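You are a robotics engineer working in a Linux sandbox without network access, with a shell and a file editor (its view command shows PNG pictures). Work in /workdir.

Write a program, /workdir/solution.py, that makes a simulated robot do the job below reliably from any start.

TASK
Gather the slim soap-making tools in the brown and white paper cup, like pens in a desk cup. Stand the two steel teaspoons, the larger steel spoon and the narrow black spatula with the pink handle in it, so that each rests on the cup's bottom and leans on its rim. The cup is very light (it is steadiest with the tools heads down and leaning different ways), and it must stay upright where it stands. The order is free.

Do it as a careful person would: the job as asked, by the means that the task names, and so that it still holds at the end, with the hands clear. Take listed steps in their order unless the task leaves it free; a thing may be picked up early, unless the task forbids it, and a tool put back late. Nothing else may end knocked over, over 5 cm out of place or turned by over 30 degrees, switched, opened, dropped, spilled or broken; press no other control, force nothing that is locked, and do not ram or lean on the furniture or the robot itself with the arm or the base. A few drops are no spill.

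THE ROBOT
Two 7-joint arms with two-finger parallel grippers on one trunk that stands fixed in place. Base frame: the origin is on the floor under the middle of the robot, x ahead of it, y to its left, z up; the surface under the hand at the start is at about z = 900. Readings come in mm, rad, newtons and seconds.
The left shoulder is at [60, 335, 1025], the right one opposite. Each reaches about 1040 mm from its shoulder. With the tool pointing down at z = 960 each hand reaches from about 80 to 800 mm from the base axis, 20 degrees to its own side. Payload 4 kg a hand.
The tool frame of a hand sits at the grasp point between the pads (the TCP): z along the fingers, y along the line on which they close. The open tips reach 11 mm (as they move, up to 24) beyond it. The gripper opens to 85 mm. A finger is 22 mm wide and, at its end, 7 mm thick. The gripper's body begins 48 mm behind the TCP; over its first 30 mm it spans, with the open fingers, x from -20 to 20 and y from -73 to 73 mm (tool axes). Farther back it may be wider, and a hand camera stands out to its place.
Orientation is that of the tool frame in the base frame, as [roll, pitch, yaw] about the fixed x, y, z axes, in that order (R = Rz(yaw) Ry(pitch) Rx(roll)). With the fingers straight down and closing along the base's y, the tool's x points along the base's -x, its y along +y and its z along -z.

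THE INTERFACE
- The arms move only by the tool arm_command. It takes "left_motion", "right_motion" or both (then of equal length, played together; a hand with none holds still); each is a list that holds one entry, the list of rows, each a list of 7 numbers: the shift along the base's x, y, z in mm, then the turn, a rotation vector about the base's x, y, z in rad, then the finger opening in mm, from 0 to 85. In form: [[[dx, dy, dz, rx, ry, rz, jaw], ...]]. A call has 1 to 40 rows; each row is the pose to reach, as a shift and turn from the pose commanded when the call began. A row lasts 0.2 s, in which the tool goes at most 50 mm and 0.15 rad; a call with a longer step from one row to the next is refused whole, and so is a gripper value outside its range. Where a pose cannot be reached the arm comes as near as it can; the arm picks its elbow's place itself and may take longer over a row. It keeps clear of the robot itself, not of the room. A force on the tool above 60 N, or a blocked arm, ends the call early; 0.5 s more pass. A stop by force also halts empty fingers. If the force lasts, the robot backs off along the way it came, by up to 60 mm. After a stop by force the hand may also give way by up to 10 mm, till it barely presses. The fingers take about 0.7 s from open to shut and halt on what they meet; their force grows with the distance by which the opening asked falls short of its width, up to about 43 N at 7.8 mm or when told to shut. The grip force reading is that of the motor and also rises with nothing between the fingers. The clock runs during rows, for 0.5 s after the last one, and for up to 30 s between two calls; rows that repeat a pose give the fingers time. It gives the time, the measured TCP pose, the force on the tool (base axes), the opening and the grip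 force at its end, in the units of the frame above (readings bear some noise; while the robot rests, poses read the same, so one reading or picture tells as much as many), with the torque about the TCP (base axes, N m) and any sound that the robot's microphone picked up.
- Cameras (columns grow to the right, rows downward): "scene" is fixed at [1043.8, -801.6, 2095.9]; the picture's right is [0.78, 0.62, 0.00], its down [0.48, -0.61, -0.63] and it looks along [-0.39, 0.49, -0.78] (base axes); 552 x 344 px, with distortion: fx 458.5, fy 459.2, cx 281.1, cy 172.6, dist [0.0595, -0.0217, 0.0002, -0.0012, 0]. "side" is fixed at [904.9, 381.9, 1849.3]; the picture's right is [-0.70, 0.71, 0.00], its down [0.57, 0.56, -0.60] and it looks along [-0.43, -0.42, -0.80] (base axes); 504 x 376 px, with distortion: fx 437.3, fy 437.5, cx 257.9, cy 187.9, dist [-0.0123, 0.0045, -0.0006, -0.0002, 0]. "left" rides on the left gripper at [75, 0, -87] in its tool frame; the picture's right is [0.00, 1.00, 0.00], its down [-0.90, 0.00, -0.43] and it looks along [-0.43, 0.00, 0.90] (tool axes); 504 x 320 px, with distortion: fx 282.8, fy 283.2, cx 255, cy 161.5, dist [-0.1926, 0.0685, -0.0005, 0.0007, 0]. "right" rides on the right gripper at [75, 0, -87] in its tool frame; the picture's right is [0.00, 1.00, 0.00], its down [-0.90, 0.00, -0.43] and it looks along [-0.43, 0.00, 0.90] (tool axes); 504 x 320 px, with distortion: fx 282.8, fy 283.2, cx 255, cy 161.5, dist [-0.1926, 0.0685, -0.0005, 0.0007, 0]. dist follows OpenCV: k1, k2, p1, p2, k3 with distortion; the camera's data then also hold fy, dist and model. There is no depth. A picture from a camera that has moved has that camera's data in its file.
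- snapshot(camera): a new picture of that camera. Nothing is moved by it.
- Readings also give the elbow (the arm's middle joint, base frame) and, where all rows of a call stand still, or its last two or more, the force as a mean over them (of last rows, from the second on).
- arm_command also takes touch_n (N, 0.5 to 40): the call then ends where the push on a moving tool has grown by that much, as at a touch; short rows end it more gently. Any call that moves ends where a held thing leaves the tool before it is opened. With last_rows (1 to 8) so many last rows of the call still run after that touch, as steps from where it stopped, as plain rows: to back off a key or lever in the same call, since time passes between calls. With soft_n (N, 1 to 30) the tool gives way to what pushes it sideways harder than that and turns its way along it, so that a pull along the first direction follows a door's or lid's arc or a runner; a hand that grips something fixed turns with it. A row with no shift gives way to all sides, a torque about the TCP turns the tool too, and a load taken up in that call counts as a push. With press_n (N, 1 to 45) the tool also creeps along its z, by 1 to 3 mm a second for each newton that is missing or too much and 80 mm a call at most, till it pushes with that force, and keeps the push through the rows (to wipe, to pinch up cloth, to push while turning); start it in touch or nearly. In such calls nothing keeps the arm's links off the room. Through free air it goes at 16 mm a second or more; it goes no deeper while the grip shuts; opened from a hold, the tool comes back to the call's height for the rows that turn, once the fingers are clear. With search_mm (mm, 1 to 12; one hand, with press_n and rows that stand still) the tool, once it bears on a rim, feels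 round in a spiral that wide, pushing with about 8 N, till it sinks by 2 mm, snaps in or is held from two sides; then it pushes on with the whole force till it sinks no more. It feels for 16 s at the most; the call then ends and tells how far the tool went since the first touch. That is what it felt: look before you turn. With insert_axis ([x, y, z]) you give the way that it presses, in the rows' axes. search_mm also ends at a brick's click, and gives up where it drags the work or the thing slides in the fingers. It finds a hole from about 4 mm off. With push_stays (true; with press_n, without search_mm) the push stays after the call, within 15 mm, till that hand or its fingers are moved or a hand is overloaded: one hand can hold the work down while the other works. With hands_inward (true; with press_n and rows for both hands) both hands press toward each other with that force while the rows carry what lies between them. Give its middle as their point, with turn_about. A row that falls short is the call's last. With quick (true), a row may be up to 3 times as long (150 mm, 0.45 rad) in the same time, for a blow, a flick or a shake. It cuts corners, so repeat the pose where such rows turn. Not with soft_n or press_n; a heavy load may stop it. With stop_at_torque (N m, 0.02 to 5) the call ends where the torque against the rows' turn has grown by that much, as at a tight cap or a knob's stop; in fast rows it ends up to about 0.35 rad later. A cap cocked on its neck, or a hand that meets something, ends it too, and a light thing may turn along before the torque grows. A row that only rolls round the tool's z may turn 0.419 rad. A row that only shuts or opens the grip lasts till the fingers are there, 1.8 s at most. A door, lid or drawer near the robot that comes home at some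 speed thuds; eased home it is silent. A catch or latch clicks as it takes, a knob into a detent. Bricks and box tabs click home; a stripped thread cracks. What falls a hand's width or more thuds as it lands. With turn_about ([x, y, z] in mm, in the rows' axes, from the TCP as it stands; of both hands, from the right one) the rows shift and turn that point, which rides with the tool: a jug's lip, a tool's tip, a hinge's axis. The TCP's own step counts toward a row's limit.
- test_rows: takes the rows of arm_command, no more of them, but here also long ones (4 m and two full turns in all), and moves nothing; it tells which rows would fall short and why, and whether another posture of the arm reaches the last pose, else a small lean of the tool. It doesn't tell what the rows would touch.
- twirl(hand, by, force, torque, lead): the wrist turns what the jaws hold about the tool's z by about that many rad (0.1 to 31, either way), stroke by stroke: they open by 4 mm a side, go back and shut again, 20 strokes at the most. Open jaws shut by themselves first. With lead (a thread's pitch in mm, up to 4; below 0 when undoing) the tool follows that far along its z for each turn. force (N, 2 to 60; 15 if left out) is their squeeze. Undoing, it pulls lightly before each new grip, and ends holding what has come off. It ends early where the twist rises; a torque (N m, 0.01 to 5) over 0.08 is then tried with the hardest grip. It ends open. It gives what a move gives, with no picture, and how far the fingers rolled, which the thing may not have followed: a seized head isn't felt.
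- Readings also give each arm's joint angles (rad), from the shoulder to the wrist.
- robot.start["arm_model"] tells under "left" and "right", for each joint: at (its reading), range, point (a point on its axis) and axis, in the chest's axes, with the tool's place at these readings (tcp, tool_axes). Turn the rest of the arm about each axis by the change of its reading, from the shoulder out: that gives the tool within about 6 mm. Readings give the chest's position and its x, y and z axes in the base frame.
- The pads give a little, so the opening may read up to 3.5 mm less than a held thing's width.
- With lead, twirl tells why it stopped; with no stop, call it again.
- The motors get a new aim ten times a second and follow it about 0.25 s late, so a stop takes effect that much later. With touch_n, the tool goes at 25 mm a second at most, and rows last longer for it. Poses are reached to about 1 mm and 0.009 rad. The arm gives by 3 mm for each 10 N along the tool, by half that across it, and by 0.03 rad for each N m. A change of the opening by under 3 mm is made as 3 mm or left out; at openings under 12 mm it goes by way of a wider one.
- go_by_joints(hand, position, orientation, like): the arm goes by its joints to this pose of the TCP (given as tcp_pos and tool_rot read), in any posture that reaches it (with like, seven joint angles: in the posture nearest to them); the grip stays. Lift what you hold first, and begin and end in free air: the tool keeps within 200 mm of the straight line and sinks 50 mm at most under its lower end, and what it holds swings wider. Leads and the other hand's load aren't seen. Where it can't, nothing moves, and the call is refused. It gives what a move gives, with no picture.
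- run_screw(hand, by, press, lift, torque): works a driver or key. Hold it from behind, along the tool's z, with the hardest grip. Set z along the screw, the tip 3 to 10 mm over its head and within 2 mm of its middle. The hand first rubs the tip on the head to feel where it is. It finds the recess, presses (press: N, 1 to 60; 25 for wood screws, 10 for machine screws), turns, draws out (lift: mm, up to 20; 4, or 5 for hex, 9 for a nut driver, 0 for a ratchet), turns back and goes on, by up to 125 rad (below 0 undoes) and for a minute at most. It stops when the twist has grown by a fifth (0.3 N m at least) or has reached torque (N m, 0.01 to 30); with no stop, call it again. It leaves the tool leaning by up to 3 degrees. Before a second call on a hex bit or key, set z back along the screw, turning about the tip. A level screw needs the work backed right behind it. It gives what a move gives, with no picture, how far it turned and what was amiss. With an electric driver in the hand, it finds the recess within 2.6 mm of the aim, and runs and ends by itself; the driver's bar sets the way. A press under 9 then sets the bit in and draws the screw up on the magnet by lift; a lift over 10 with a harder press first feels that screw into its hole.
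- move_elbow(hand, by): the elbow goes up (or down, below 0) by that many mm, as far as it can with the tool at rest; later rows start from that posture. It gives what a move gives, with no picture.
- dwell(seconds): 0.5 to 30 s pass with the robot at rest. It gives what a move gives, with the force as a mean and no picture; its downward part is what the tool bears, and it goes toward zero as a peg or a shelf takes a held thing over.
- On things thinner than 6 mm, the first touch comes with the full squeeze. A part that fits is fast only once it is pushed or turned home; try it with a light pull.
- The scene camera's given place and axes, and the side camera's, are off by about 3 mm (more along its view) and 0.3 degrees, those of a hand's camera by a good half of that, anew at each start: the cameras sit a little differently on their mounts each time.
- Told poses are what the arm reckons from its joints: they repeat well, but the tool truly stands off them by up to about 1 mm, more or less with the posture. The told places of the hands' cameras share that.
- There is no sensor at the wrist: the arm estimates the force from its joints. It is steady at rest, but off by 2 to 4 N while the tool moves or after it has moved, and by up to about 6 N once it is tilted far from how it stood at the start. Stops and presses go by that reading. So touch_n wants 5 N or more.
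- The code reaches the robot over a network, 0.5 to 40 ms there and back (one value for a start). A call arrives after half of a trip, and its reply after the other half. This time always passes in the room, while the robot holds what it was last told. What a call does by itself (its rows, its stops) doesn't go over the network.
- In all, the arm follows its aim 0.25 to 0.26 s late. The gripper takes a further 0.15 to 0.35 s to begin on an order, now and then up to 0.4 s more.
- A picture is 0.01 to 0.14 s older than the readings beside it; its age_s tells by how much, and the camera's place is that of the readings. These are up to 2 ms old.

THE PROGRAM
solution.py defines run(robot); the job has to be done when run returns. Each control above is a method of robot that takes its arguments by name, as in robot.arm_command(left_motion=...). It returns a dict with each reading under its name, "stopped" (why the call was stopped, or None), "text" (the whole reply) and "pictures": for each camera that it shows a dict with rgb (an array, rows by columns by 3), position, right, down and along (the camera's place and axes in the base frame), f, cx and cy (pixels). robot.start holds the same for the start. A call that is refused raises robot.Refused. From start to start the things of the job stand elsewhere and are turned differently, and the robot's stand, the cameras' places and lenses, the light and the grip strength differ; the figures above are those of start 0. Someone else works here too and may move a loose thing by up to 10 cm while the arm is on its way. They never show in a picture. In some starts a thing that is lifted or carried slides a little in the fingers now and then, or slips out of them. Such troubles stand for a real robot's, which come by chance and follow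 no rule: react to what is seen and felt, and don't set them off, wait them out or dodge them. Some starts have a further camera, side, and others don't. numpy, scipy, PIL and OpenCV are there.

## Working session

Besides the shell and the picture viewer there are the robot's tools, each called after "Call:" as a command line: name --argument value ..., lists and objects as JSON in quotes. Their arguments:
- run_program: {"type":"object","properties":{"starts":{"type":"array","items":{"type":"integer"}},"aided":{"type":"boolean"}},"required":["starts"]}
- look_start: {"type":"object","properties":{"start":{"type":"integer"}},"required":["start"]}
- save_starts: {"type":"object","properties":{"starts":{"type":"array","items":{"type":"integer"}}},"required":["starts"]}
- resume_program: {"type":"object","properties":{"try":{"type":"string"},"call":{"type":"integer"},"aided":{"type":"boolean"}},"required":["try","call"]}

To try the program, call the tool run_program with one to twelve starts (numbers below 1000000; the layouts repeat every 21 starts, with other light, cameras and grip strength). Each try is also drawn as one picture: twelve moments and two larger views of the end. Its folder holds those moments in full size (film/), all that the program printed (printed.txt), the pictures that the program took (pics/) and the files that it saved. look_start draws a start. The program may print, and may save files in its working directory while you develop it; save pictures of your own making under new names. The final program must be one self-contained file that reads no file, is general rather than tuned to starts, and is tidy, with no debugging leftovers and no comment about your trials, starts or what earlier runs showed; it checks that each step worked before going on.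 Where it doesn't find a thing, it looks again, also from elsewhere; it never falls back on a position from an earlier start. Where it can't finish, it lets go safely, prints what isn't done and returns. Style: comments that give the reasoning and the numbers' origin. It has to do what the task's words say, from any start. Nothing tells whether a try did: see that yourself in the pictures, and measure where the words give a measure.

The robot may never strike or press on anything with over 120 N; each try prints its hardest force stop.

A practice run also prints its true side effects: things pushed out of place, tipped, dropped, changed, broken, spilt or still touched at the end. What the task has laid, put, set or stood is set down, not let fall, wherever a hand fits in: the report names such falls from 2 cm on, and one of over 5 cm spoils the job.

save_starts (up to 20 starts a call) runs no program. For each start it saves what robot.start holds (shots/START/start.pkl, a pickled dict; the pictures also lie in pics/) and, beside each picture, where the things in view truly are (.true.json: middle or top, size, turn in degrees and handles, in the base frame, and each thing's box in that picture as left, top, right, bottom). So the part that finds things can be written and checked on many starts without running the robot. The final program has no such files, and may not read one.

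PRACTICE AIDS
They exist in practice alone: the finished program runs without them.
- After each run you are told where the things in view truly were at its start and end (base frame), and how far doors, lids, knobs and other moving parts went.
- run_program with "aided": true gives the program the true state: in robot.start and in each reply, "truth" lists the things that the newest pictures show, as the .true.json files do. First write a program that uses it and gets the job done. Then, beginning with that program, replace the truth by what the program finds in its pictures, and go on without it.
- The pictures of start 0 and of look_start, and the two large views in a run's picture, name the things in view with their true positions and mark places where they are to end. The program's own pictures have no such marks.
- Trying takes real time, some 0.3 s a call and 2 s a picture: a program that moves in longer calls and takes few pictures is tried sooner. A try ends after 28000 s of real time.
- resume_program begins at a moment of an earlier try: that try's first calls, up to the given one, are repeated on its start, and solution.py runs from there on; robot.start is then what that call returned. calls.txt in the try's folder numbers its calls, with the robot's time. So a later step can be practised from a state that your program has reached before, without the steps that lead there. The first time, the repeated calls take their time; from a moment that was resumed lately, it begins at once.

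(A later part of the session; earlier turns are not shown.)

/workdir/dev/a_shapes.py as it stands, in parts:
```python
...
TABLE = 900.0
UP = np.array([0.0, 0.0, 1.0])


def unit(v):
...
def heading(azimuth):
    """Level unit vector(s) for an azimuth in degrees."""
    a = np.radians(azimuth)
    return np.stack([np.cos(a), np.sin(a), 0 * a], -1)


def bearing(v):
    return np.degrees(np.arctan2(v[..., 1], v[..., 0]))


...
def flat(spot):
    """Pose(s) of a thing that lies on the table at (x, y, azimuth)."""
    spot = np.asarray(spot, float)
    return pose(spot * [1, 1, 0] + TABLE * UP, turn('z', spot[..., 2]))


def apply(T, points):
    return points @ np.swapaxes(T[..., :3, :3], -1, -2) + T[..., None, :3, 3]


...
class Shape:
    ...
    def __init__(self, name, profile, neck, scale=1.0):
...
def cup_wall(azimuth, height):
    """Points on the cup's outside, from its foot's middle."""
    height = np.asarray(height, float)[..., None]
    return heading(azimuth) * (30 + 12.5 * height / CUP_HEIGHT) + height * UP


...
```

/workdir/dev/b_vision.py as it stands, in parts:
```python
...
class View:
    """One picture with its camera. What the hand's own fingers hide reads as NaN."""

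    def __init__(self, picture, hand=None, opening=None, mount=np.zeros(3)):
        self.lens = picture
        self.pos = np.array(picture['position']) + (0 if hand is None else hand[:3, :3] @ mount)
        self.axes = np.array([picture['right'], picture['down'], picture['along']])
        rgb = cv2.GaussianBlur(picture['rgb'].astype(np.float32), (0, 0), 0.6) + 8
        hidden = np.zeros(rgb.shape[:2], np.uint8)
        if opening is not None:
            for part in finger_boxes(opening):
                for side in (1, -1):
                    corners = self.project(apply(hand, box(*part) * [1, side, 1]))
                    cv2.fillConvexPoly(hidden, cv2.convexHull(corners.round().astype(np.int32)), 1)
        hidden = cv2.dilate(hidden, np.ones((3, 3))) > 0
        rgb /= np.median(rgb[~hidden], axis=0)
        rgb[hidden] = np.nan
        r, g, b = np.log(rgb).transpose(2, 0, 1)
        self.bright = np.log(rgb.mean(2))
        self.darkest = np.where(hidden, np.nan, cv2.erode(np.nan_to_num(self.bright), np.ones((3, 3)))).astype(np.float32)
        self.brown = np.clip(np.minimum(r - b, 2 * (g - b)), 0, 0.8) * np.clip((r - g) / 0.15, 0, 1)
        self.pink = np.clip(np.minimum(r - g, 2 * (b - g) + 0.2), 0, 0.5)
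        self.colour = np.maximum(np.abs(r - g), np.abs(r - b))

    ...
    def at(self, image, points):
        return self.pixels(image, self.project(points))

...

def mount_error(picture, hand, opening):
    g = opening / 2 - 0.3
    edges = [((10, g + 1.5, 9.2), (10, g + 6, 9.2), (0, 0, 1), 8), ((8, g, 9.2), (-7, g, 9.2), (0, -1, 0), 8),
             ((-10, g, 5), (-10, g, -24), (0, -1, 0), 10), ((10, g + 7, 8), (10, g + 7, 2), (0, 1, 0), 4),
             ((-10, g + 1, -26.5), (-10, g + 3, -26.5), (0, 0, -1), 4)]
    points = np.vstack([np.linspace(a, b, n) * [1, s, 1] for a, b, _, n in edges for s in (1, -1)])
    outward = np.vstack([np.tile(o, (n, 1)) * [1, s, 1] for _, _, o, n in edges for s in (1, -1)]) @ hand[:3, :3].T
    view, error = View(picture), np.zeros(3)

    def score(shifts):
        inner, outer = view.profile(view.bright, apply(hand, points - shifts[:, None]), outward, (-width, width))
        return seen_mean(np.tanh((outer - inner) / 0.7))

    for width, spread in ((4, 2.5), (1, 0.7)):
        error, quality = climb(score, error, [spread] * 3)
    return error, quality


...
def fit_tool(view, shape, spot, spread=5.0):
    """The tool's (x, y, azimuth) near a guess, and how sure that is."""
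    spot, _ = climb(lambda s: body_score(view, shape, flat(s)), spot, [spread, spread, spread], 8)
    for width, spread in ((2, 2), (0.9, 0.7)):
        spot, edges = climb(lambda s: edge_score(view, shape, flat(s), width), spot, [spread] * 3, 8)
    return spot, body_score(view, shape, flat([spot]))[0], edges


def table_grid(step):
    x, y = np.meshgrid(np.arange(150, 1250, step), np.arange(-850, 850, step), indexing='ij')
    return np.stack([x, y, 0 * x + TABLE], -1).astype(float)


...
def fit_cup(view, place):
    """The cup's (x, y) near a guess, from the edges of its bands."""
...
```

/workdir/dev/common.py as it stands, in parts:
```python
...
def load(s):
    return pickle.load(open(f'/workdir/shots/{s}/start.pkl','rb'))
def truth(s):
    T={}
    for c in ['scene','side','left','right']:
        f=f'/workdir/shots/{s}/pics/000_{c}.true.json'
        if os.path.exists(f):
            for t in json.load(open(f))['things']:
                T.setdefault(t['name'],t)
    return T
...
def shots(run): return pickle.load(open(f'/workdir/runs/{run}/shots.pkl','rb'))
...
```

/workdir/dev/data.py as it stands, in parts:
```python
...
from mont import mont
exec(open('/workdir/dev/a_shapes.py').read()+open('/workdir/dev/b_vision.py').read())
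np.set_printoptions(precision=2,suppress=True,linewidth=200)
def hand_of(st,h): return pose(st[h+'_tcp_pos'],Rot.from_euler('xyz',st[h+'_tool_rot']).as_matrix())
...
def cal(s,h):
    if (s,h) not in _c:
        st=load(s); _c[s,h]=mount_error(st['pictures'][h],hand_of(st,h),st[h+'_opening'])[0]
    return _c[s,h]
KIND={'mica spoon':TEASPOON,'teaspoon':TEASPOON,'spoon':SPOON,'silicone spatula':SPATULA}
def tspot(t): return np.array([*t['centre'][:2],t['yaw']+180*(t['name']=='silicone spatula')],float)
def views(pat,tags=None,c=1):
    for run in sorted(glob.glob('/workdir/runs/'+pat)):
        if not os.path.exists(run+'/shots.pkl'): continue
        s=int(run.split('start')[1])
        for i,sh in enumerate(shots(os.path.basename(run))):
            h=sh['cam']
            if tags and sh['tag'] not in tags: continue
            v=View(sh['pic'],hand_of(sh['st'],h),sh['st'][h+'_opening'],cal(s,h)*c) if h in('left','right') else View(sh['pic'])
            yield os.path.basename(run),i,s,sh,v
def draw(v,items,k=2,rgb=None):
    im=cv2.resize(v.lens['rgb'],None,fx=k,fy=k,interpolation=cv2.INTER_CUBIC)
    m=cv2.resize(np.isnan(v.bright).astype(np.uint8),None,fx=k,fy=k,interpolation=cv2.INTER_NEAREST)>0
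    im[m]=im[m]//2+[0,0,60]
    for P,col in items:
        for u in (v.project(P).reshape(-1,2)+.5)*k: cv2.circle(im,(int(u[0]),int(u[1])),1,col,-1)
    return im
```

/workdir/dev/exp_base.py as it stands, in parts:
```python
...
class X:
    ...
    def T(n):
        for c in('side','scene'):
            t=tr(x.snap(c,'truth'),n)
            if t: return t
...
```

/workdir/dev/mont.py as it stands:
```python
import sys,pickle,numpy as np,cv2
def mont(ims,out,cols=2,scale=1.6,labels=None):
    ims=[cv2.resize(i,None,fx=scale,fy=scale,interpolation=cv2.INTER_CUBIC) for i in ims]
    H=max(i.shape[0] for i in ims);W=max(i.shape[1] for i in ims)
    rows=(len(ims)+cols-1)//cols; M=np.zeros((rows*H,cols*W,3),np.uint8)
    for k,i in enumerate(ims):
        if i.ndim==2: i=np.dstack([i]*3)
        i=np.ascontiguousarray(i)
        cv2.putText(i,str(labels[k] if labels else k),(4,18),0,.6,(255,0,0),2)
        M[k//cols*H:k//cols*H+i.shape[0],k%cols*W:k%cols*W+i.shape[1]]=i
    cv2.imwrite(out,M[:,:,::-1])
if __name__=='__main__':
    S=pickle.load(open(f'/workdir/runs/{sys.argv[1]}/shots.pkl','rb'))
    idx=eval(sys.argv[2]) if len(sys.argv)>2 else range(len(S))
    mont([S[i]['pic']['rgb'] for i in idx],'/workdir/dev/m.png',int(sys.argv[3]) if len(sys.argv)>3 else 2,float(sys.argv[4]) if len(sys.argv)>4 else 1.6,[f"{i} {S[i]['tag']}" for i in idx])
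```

View /workdir/dev/m.png

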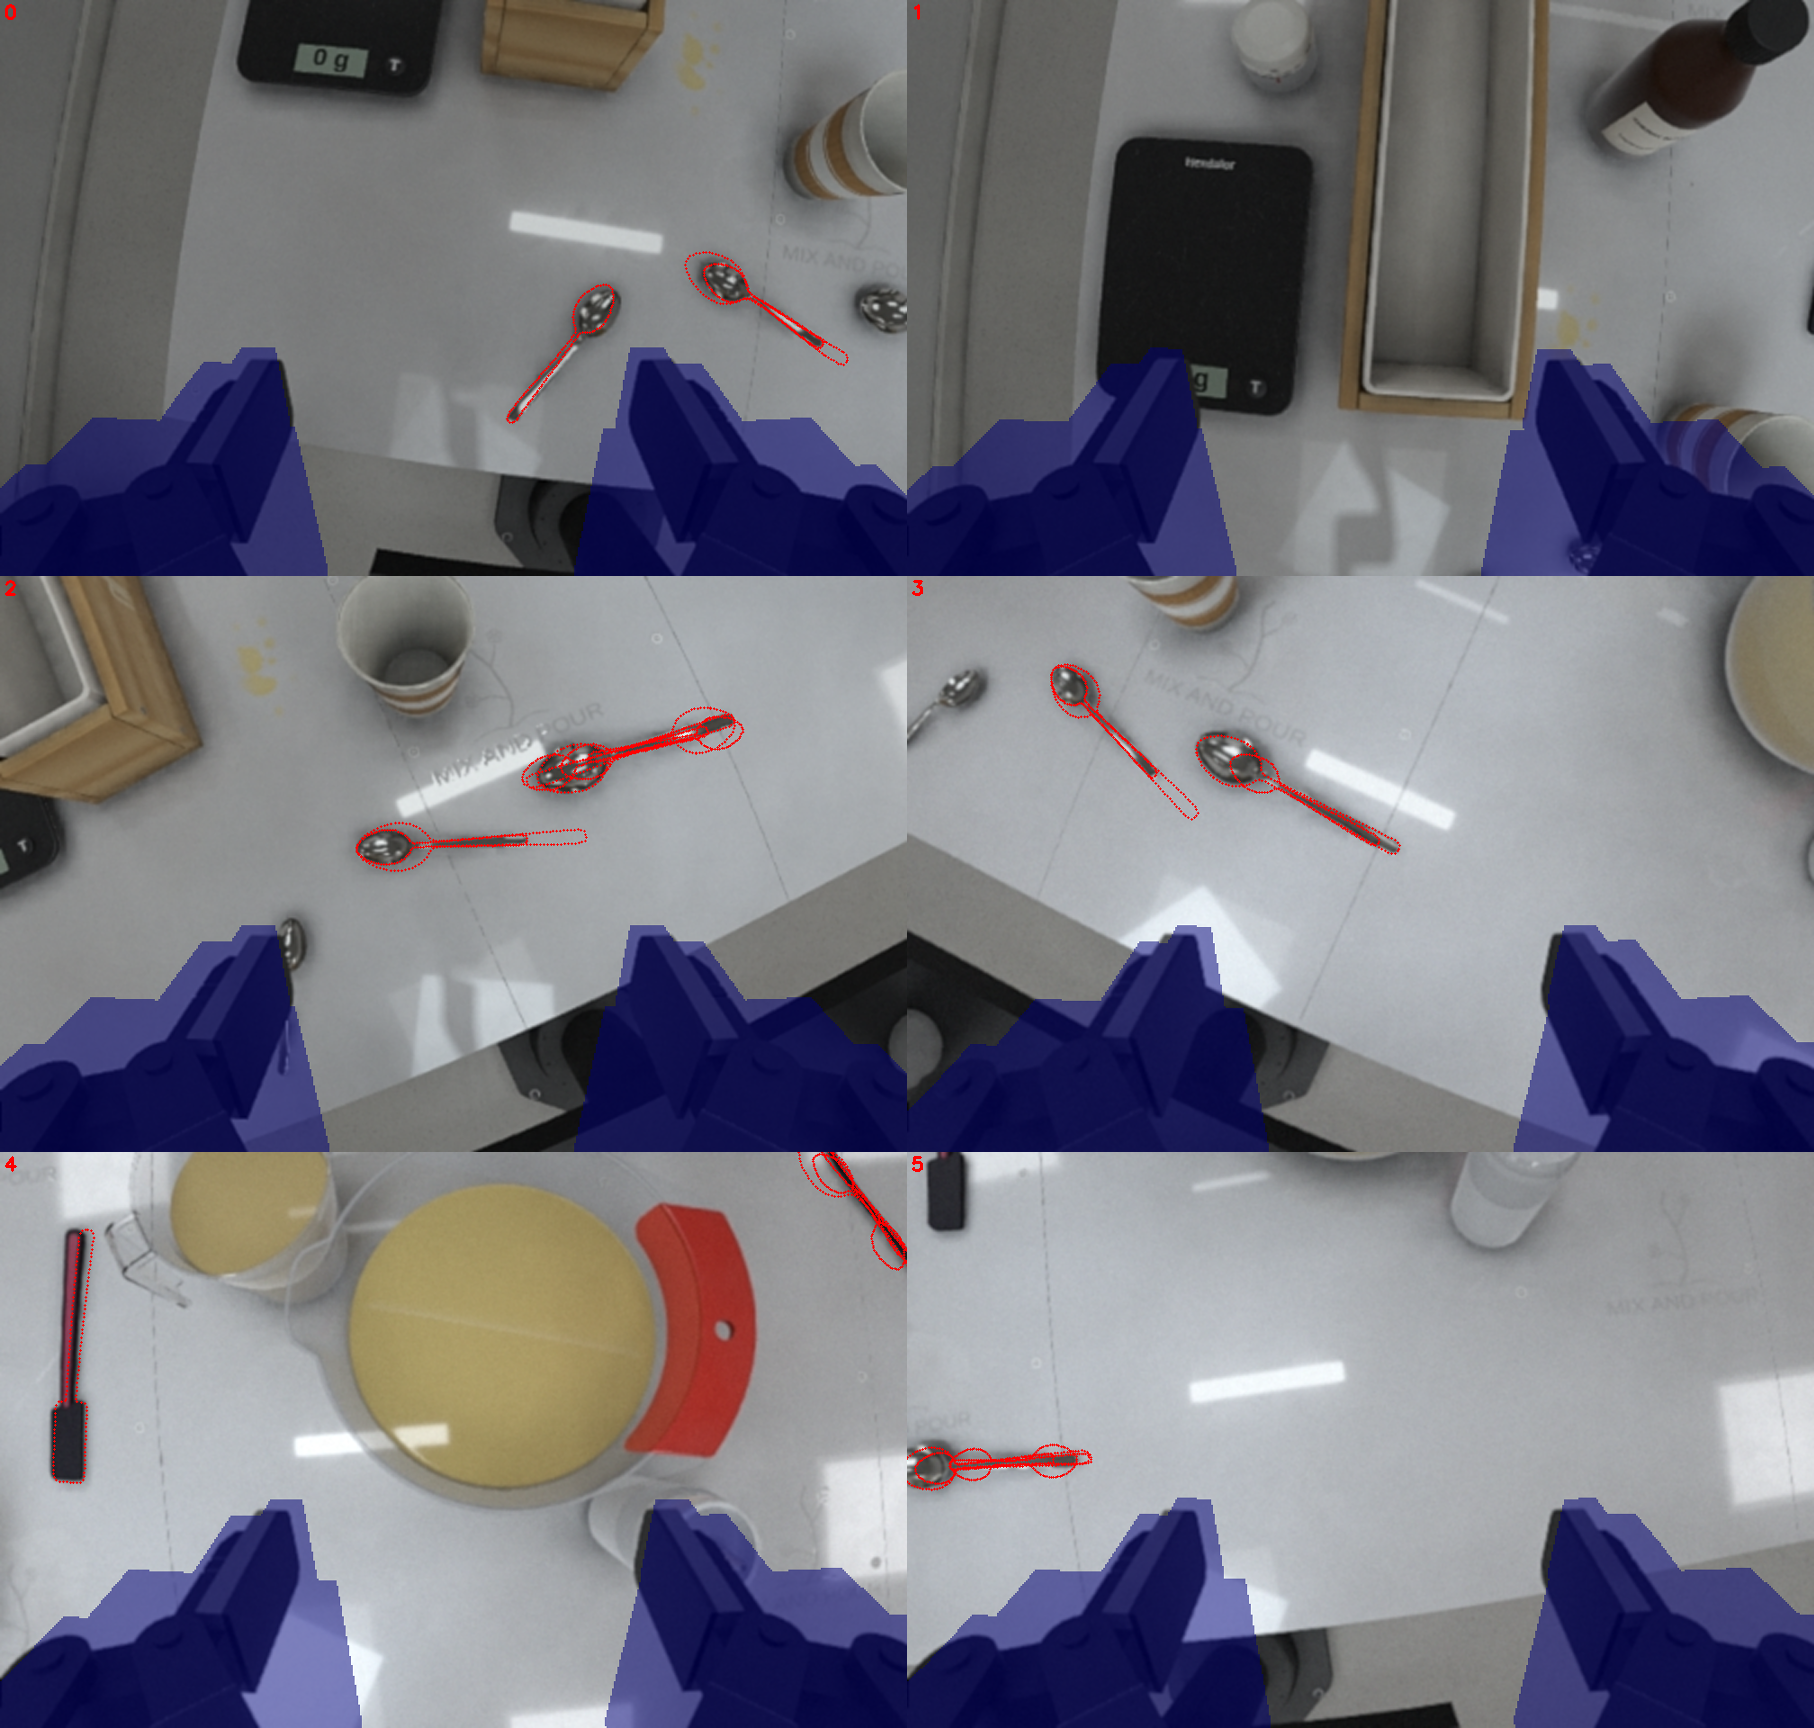

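```bash
cd /workdir/dev; cat > t6.py <<'E'
from data import *
for s in (8,15,4):
  st=load(s)
  for h in('left','right'):
    H=hand_of(st,h); p=st['pictures'][h]; print(s,h,'start told',H[:3,:3].T@(p['position']-H[:3,3]),H[:3,:3].T@p['along']*100,'cal',mount_error(p,H,st[h+'_opening']))
    for sh in shots(f'011_start{s}'):
        if sh['cam']!=h: continue
        H=hand_of(sh['st'],h); p=sh['pic']; print('     told',H[:3,:3].T@(p['position']-H[:3,3]),H[:3,:3].T@p['along']*100,'cal',mount_error(p,H,sh['st'][h+'_opening']),p['age_s'])
E
python t6.py
```

```text
8 left start told [ 75.3   -1.11 -87.5 ] [-43.02   0.01  90.28] cal (array([-0.97,  0.85, -1.33]), 0.7153569389792049)
     told [ 74.93   0.95 -87.47] [-43.06   0.07  90.25] cal (array([-0.58, -1.37, -1.2 ]), 0.7205468907075769) 0.043
     told [ 75.06   1.04 -87.36] [-42.99  -0.08  90.29] cal (array([-0.44, -1.25, -1.34]), 0.49816210129681754) 0.049
     told [ 75.18   0.79 -86.98] [-43.05   0.19  90.26] cal (array([-0.85, -1.32, -1.72]), 0.5161753261790556) 0.05
     told [ 75.63   0.92 -87.02] [-42.97   0.01  90.29] cal (array([-1.35, -1.26, -1.81]), 0.6809080909280216) 0.035
     told [ 75.44   1.33 -86.93] [-43.04  -0.03  90.27] cal (array([-1.19, -1.66, -1.7 ]), 0.6983593211454504) 0.049
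     told [ 75.41   0.95 -86.97] [-42.97   0.01  90.3 ] cal (array([-1.15, -1.27, -1.9 ]), 0.6049583659452551) 0.036
8 right start told [ 75.2    1.83 -88.3 ] [-43.02  -0.05  90.27] cal (array([-0.98, -3.59, -1.07]), 0.6319223291733685)
     told [ 75.73  -1.43 -87.9 ] [-43.05  -0.01  90.26] cal (array([-1.7 , -0.25, -1.16]), 0.559294532327091) 0.024
     told [ 75.23  -1.31 -88.3 ] [-42.99   0.    90.29] cal (array([-1.09, -0.52, -1.06]), 0.6865342084099265) 0.024
     told [ 75.12  -1.52 -88.32] [-43.1   -0.05  90.24] cal (array([-0.9 , -0.25, -0.83]), 0.6814781076767865) 0.041
     told [ 75.75  -1.28 -87.67] [-43.    -0.02  90.28] cal (array([-1.67, -0.48, -1.67]), 0.656861473532284) 0.034
15 left start told [ 75.5   -0.77 -87.5 ] [-43.01   0.12  90.27] cal (array([-0.98,  1.87,  1.37]), 0.49530837115119486)
     told [ 74.57   0.36 -87.6 ] [-43.    -0.03  90.28] cal (array([-0.21,  1.  ,  1.61]), 0.6680969350478229) 0.088
     told [ 74.52   0.36 -87.74] [-42.86  -0.14  90.35] cal (array([-0.14,  1.16,  1.42]), 0.6105983958524817) 0.078
     told [ 74.89   0.63 -87.41] [-43.07  -0.14  90.25] cal (array([-0.44,  0.91,  1.42]), 0.5584790285895852) 0.071
     told [ 74.56   0.84 -87.64] [-43.03  -0.14  90.27] cal (array([-0.06,  0.58,  1.51]), 0.6335267459644991) 0.093
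15 right start told [ 74.6    0.72 -87.9 ] [-42.99   0.17  90.29] cal (array([ 1.12, -0.38, -2.18]), 0.7355101529289695)
     told [ 75.9   -0.68 -87.44] [-43.02  -0.05  90.27] cal (array([-0.25,  1.38, -2.5 ]), 0.6305690653183881) 0.101
     told [ 75.68  -1.   -87.84] [-42.95  -0.13  90.31] cal (array([ 0.29,  1.77, -2.43]), 0.6927016202141257) 0.094
     told [ 75.88  -0.81 -87.61] [-43.1   -0.09  90.23] cal (array([-0.01,  1.48, -2.35]), 0.7690365735222312) 0.094
     told [ 75.98  -0.78 -87.19] [-42.89  -0.08  90.34] cal (array([-0.15,  1.48, -3.11]), 0.7032024720135857) 0.072
     told [ 76.19  -0.73 -87.46] [-43.07  -0.17  90.25] cal (array([-0.37,  1.52, -2.55]), 0.7712854497572955) 0.081
     told [ 75.57  -1.34 -87.59] [-43.04  -0.08  90.27] cal (array([ 0.17,  2.07, -2.39]), 0.680418799905216) 0.099
4 left start told [ 74.6    0.33 -87.2 ] [-43.13   0.04  90.22] cal (array([ 2.6 , -1.41, -1.29]), 0.643546553219066)
     told [ 75.77  -0.26 -86.91] [-42.99  -0.09  90.29] cal (array([ 1.34, -0.67, -1.76]), 0.5776993246639476) 0.044
     told [ 75.43  -0.32 -87.51] [-42.89  -0.07  90.33] cal (array([ 1.48, -0.7 , -1.21]), 0.6212598576265222) 0.028
     told [ 75.48  -0.72 -86.89] [-43.13  -0.11  90.22] cal (array([ 1.86, -0.05, -1.86]), 0.3992570708779728) 0.038
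     told [ 75.54  -0.81 -86.95] [-42.94  -0.15  90.31] cal (array([ 1.55, -0.09, -1.79]), 0.5162228415994083) 0.037
4 right start told [ 75.8   -0.58 -87.6 ] [-43.08   0.1   90.24] cal (array([-0.35,  1.32,  1.61]), 0.7307285421034869)
     told [ 74.2    0.72 -88.03] [-42.85  -0.08  90.35] cal (array([0.74, 0.39, 2.18]), 0.4526936026180492) 0.026
     told [ 74.85   0.81 -88.15] [-43.07  -0.17  90.25] cal (array([0.64, 0.24, 2.1 ]), 0.6466874515309053) 0.045
     told [ 74.73   0.84 -87.76] [-43.08   0.03  90.25] cal (array([ 0.78, -0.02,  1.72]), 0.6616535186767578) 0.029
     told [ 75.04   0.31 -88.33] [-43.02  -0.03  90.28] cal (array([0.55, 0.62, 2.  ]), 0.6610957313986385) 0.049
     told [ 74.7    0.54 -88.08] [-42.98  -0.07  90.3 ] cal (array([0.82, 0.44, 1.81]), 0.7086381351246553) 0.035
     told [ 74.61   0.66 -88.26] [-43.07  -0.03  90.25] cal (array([0.89, 0.24, 2.17]), 0.7533297258264878) 0.049
```

```bash
cd /workdir/dev; python - <<'E'
s=open('b_vision.py').read()
s=s.replace("""    def __init__(self, picture, hand=None, opening=None, mount=np.zeros(3)):
        self.lens = picture
        self.pos = np.array(picture['position']) + (0 if hand is None else hand[:3, :3] @ mount)
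""","""    def __init__(self, picture, hand=None, mount=CAMERA_PLACE, opening=None):
        self.lens = picture
        self.pos = np.array(picture['position']) if hand is None else hand[:3, 3] + hand[:3, :3] @ mount
""")
s=s.replace("def mount_error(","def fit_mount(").replace("view, error = View(picture), np.zeros(3)","view, error = View(picture, hand), np.zeros(3)").replace("    return error, quality","    return CAMERA_PLACE + error")
s=s.replace("error, quality = climb","error, _ = climb")
open('b_vision.py','w').write(s)
s=open('a_shapes.py').read()
s=s.replace("UP = np.array([0.0, 0.0, 1.0])\n","UP = np.array([0.0, 0.0, 1.0])\nCAMERA_PLACE = np.array([75.0, 0.0, -87.0])\n")
open('a_shapes.py','w').write(s)
s=open('data.py').read()
s=s.replace("mount_error(st['pictures'][h],hand_of(st,h),st[h+'_opening'])[0]","fit_mount(st['pictures'][h],hand_of(st,h),st[h+'_opening'])").replace("sh['st'][h+'_opening'],cal(s,h)*c)","cal(s,h) if c else CAMERA_PLACE,sh['st'][h+'_opening'])")
open('data.py','w').write(s)
E
cat > t7.py <<'E'
from data import *
for run,i,s,sh,v in views('011*'):
    h=sh['cam']
    if h not in('left','right'): continue
    R=hand_of(sh['st'],h)[:3,:3]; line=f'{run} {i} {h} {sh["tag"]}:'
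    for t in truth(s).values():
        if t['name'] in KIND:
            p=tspot(t); k=KIND[t['name']]
            if np.isnan(v.at(v.bright,apply(flat([p]),k.outline))).mean()>.05: continue
            q,b,e=fit_tool(v,k,p+[3,-3,2]); d=np.r_[(q-p)[:2],0]
            line+=f' [{k.name[:3]} d{np.linalg.norm(v.pos-flat(p)[:3,3]):.0f} {(q-p).round(1)} {b:.2f} {e:.2f}]'
        elif t['name']=='used paper cup':
            p=np.array(t['centre'][:2])
            if np.isnan(v.at(v.bright,np.array([[[*p,900],[*p,1000]]]))).any(): continue
            q,b=fit_cup(v,p+[3,3]); line+=f' [CUP d{np.linalg.norm(v.pos-[*p,956]):.0f} {(q-p).round(1)} {b:.2f}]'
    print(line)
E
python t7.py
```

```text
011_start0 0 left survey: [tea d440 [ 0.9  0.5 -0.2] 0.61 0.41] [tea d488 [-0.  -0.6 -0.5] 0.72 0.43]
011_start0 1 left survey:
011_start0 2 left survey: [tea d442 [0.9 0.5 0.5] 0.79 0.46] [tea d425 [ 0.6  0.8 -1. ] 0.77 0.38] [CUP d385 [23.  52.8] 0.00]
011_start0 3 right survey: [tea d578 [ 1.6 -1.5  0.6] 0.46 0.44] [tea d513 [ 1.6 -1.  -0.6] 0.76 0.54] [CUP d391 [ 2. -2.] 0.10]
011_start0 4 right survey: [spa d514 [ 1.3 -3.  -0.5] 1.19 0.47]
011_start0 5 right survey: [lar d424 [ 0.9 -1.4  0.1] 0.90 0.63]
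011_start0 8 left cup: [lar d628 [-1.4 16.4  4.9] 0.35 0.17] [spa d620 [-2.7  1.2  2.4] 0.74 0.49] [CUP d311 [-0.5  0.3] 0.60]
011_start0 9 left cup: [tea d385 [ 0.5  0.4 -0.6] 0.84 0.49] [CUP d288 [-35.5  26.2] 0.00]
011_start0 10 left mica spoon: [tea d298 [ 1.1 -0.1  0. ] 0.79 0.38] [tea d329 [ 0.5 -0.5  0.1] 0.78 0.43]
011_start0 11 right spoon: [lar d302 [ 0.6 -0.8  0. ] 0.88 0.51]
011_start15 0 left survey: [tea d536 [-0.8  2.   0.5] 0.69 0.29]
011_start15 1 left survey:
011_start15 2 left survey: [tea d444 [ 1.1  1.9 -0.1] 0.82 0.37] [tea d433 [1.9 3.6 2. ] 0.86 0.49]
011_start15 3 right survey: [tea d501 [1.9 2.8 0.1] 0.81 0.51] [tea d506 [1.3 3.9 0.8] 0.86 0.60] [spa d477 [-0.6  4.6  0. ] 1.19 0.51]
011_start15 4 right survey: [CUP d471 [2.  2.6] 0.75]
011_start15 5 right survey: [lar d431 [0.7 2.5 0.3] 0.88 0.61] [spa d429 [0.6 4.4 0.1] 1.19 0.57]
011_start15 8 right cup: [CUP d315 [-1.5  1.6] 0.58]
011_start15 9 right cup: [tea d426 [0.7 3.2 0.8] 0.88 0.50] [CUP d292 [-29.9 -12.1] 0.00]
011_start15 10 left mica spoon: [tea d299 [1.2 0.8 0.2] 0.75 0.38]
011_start15 11 right spoon: [lar d303 [0.4 1.9 0.5] 0.89 0.53] [spa d335 [ 0.   5.2 -0.9] 1.19 0.39]
011_start3 0 left survey: [tea d538 [-0.9  0.7 -0.2] 0.84 0.54]
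011_start3 1 left survey:
011_start3 2 left survey: [tea d439 [ 0.6  0.1 -0.4] 0.87 0.53]
011_start3 3 right survey: [tea d462 [-0.6 -0.3  0.2] 0.87 0.64] [tea d484 [-0.7 -1.  -0.3] 0.78 0.58] [lar d430 [-1.   0.   0.4] 0.90 0.55] [spa d468 [ 2.4 -0.9 -0.3] 1.20 0.48]
011_start3 4 right survey:
011_start3 5 right survey: [lar d478 [-2.2 -1.5  0.4] 0.64 0.49] [spa d435 [ 0.2 -1.3 -0.1] 1.18 0.45]
011_start3 8 right cup: [CUP d311 [-2.4 -0.5] 0.63]
011_start3 9 right mica spoon: [tea d297 [-0.1  0.3 -0. ] 0.59 0.37] [tea d314 [ 0.  -0.  -0.4] 0.89 0.53]
011_start3 10 right spoon: [tea d355 [-1.5 -0.8  0. ] 0.80 0.57] [tea d406 [ -7.4 -10.2  -2.7] 0.56 0.22] [lar d298 [-0.8 -0.2  0.3] 0.87 0.49]
011_start4 0 left survey: [tea d474 [-0.7  0.2 -0.4] 0.70 0.36]
011_start4 1 left survey:
011_start4 2 left survey: [tea d429 [-0.6  1.6  0.2] 0.73 0.30] [tea d476 [-0.3  0.8  0.4] 0.69 0.34]
011_start4 3 right survey: [tea d528 [-0.2  2.7  0.8] 0.71 0.46] [tea d421 [0.1 1.8 0.4] 0.89 0.57] [lar d522 [-0.3  2.8 -0.1] 0.72 0.55]
011_start4 4 right survey:
011_start4 5 right survey: [tea d523 [1.1 1.9 1.3] 0.79 0.38] [lar d433 [ 0.3  1.1 -0.2] 0.85 0.39]
011_start4 8 right cup: [CUP d312 [-1.2  0.4] 0.58]
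011_start4 9 right cup: [CUP d287 [-24.7 -26.1] -0.00]
011_start4 10 left mica spoon: [tea d302 [-0.3  0.1  0.2] 0.67 0.31]
011_start4 11 right spoon: [lar d299 [-0.2  1.   0.4] 0.73 0.39]
011_start5 0 left survey: [tea d569 [ 0.9  0.7 -0.1] 0.67 0.42]
011_start5 1 left survey:
011_start5 2 left survey: [tea d425 [ 1.3  1.2 -0.3] 0.88 0.59] [tea d439 [ 1.1  0.1 -0.2] 0.88 0.51] [lar d591 [ 1.   1.2 -0.3] 0.01 0.53] [CUP d442 [0.6 1.5] 0.75]
011_start5 3 right survey: [tea d502 [1.5 1.9 0.1] 0.68 0.38] [tea d450 [1.2 1.5 0.8] 0.81 0.45] [CUP d374 [-1.2  4.8] -0.00]
011_start5 4 right survey:
011_start5 5 right survey: [lar d439 [1.3 0.1 0.6] 0.77 0.37] [CUP d478 [ 1.4 -1.3] 0.90]
011_start5 8 right cup: [tea d454 [-3.9 -4.7 -7.2] 0.48 0.16] [spa d486 [-0.1  4.5  2.6] 0.71 0.51] [CUP d314 [0.4 0.4] 0.55]
011_start5 9 right cup: [tea d434 [-3.  -4.7  0.6] 0.50 0.19] [tea d371 [0.7 1.4 0.2] 0.72 0.37] [CUP d290 [-24.2  -8.3] -0.00]
011_start5 10 left mica spoon: [tea d304 [ 1.2 -0.2  0.3] 0.88 0.48] [tea d328 [0.5 0.  0.1] 0.88 0.52]
011_start5 11 right spoon: [lar d302 [0.5 0.4 0.1] 0.85 0.42] [CUP d307 [ 0.8 -1.1] 0.87]
011_start8 0 left survey: [tea d499 [-0.5 -0.5  0. ] 0.72 0.34] [tea d434 [1.5 4.5 3.2] 0.66 0.26] [CUP d499 [-1.1  2.8] 0.93]
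011_start8 1 left survey:
011_start8 2 left survey: [tea d422 [ 0.9 -0.1  0.4] 0.84 0.48] [lar d460 [0.1 0.6 0. ] 0.86 0.49] [CUP d399 [-1.   0.5] 0.24]
011_start8 3 right survey: [tea d498 [ 0.3  0.2 -0.1] 0.72 0.39] [lar d430 [-0.5 -1.3  1.2] 0.80 0.43]
011_start8 4 right survey: [spa d562 [-2.  -7.3 -2.5] 0.57 0.46]
011_start8 5 right survey:
011_start8 8 left cup: [tea d331 [ 0.9 -0.   0.7] 0.86 0.43] [spa d525 [-1.1  0.5  0.6] 1.19 0.49] [CUP d314 [-1.2  0.8] 0.55]
011_start8 9 left cup: [tea d334 [0.8 0.2 0.1] 0.82 0.40] [lar d380 [ 0.1  0.6 -0.4] 0.69 0.48] [CUP d290 [-35.8  10.7] -0.00]
011_start8 10 left mica spoon: [tea d301 [ 0.6  0.2 -0.2] 0.86 0.43] [lar d354 [ 1.   0.5 -0.1] 0.72 0.31]
011_start8 11 right spoon: [tea d355 [ 0.2  0.1 -0. ] 0.56 0.32] [lar d302 [ 0.8 -0.1  0.4] 0.85 0.53]
```

```bash
cd /workdir/dev; cat > t8.py <<'E'
from data import *
ims=[]
for run,i,s,sh,v in views('011*',('cup',)):
    if i!=8: continue
    c=np.array([*truth(s)['used paper cup']['centre'][:2],900.]); f=bearing(v.pos-c)
    P=[c+cup_wall(f+np.linspace(-60,60,9),h) for h in(0,22,46,68,91)]+[c+heading(np.arange(0,360,15.))*r+UP*z for r,z in((45,110.5),(41.5,111))]
    im=draw(v,[(np.vstack(P),(255,0,0))],4); ims.append(im[300:900,700:1300])
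mont(ims,'m.png',3,1)
E
python t8.py
```

```text
(no output)
```

View /workdir/dev/m.png

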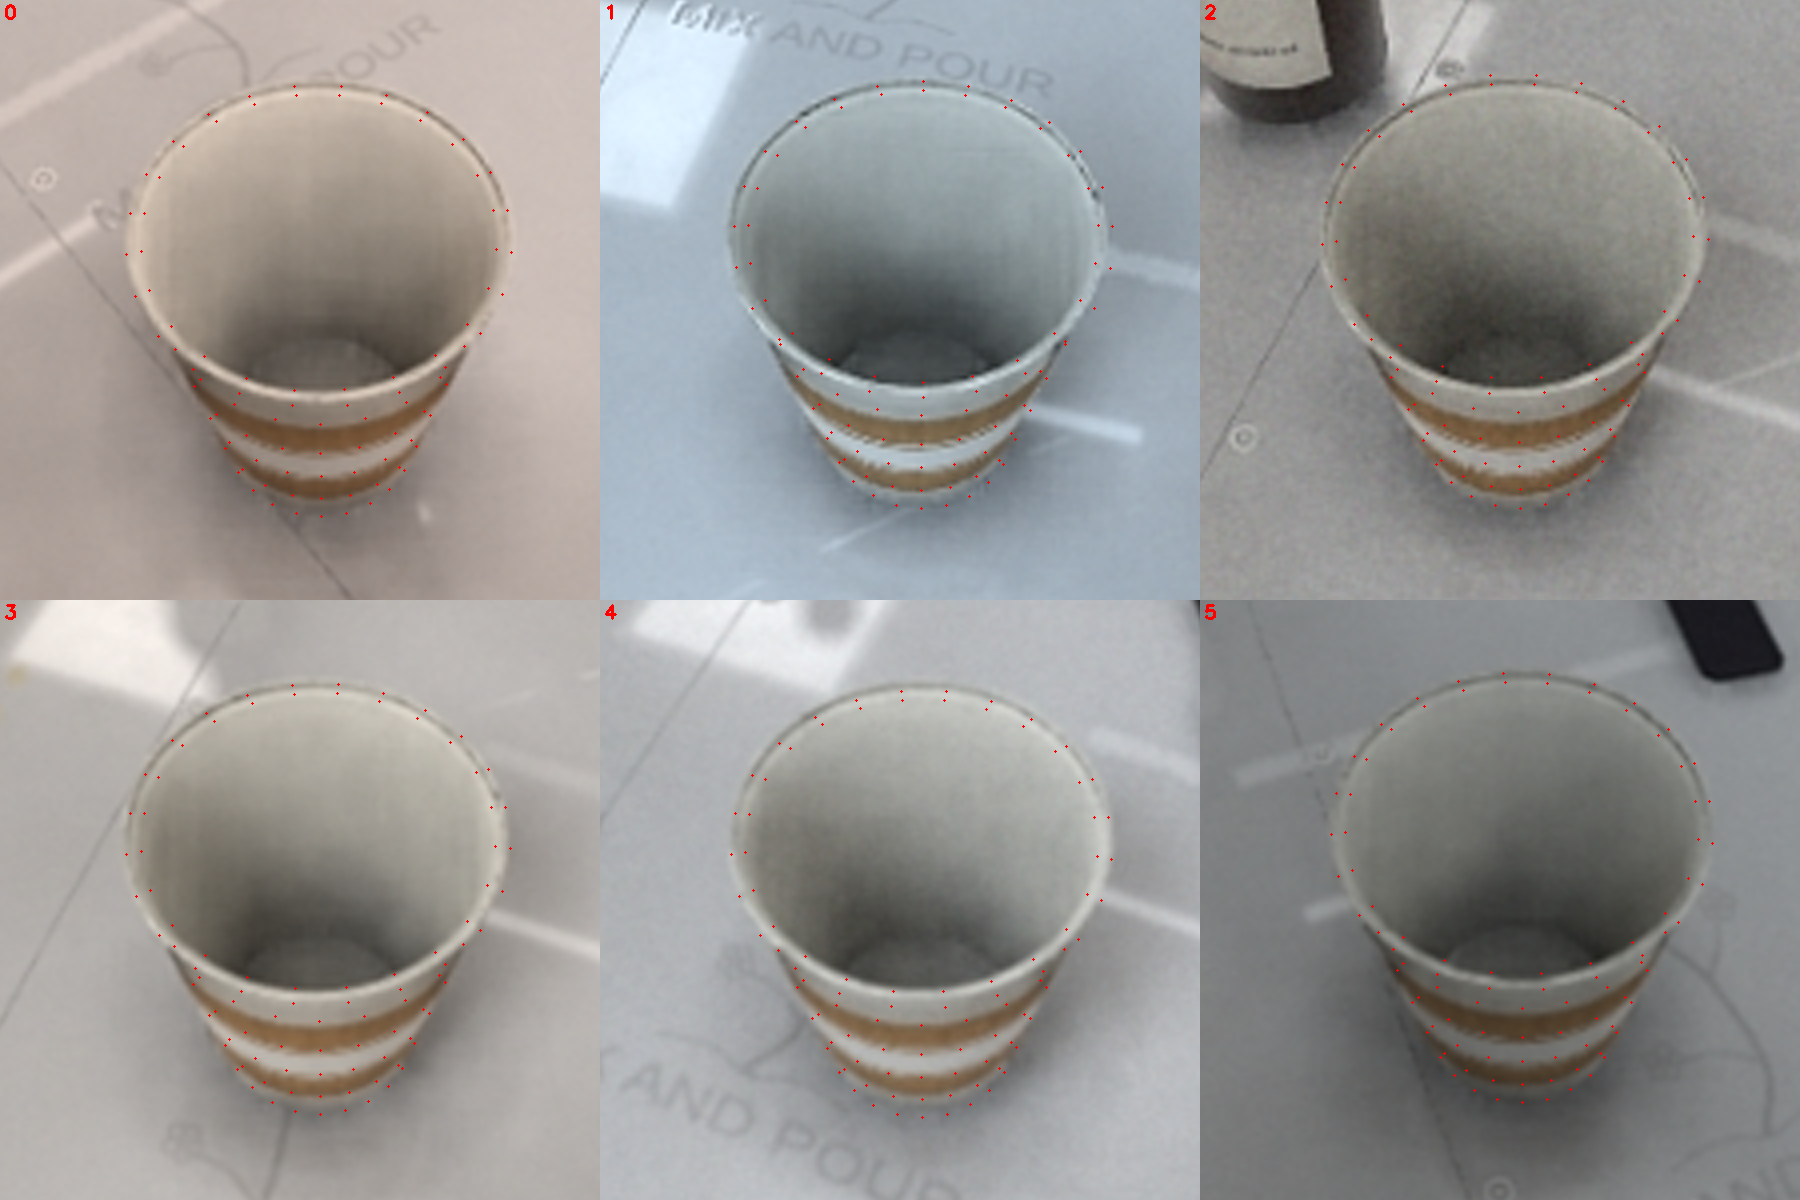

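```bash
cd /workdir/dev; cat > t9.py <<'E'
from data import *
import collections
warnings.simplefilter('ignore')
V=collections.defaultdict(list)
for run,i,s,sh,v in views('011*',('survey','fixed','cup')): V[s].append(v)
def level(v):
    h,w=v.bright.shape; y,x=np.mgrid[0:h,0:w]; x=x/w*2-1; y=y/h*2-1
    A=np.stack([x**i*y**j for i in range(3) for j in range(3-i)],-1)
    a=A[::6,::6].reshape(-1,6); b=v.bright[::6,::6].ravel(); ok=(v.colour[::6,::6].ravel()<.12); a,b=a[ok],b[ok]
    c=np.zeros(6); c[0]=np.percentile(b,60)
    for sc in(.3,.2,.15,.1,.1,.08,.08):
        wt=np.exp(-((b-a@c)/sc)**2/2); c=np.linalg.lstsq(a*wt[:,None],b*wt,rcond=None)[0]
    return (v.bright-A@c).astype(np.float32)
ims=[]
for s in(0,8,15):
    G=table_grid(4); D=[];C=[];W=[]
    for v in V[s]:
        L=level(v); D.append(v.at(L,G)); C.append(v.at(v.colour,G))
    D=np.array(D);C=np.array(C)
    f=lambda a: cv2.resize(np.nan_to_num(a).clip(0,255).astype(np.uint8)[::-1,::-1],None,fx=1.5,fy=1.5)
    ims+=[f(150+500*np.nanmedian(D,0)),f(255-600*np.nanmedian(C,0)),f(255-600*np.nanmedian(np.maximum(np.abs(D.clip(None,0)),C),0))]
mont(ims,'m.png',3,1)
E
python t9.py
```

```text
(no output)
```

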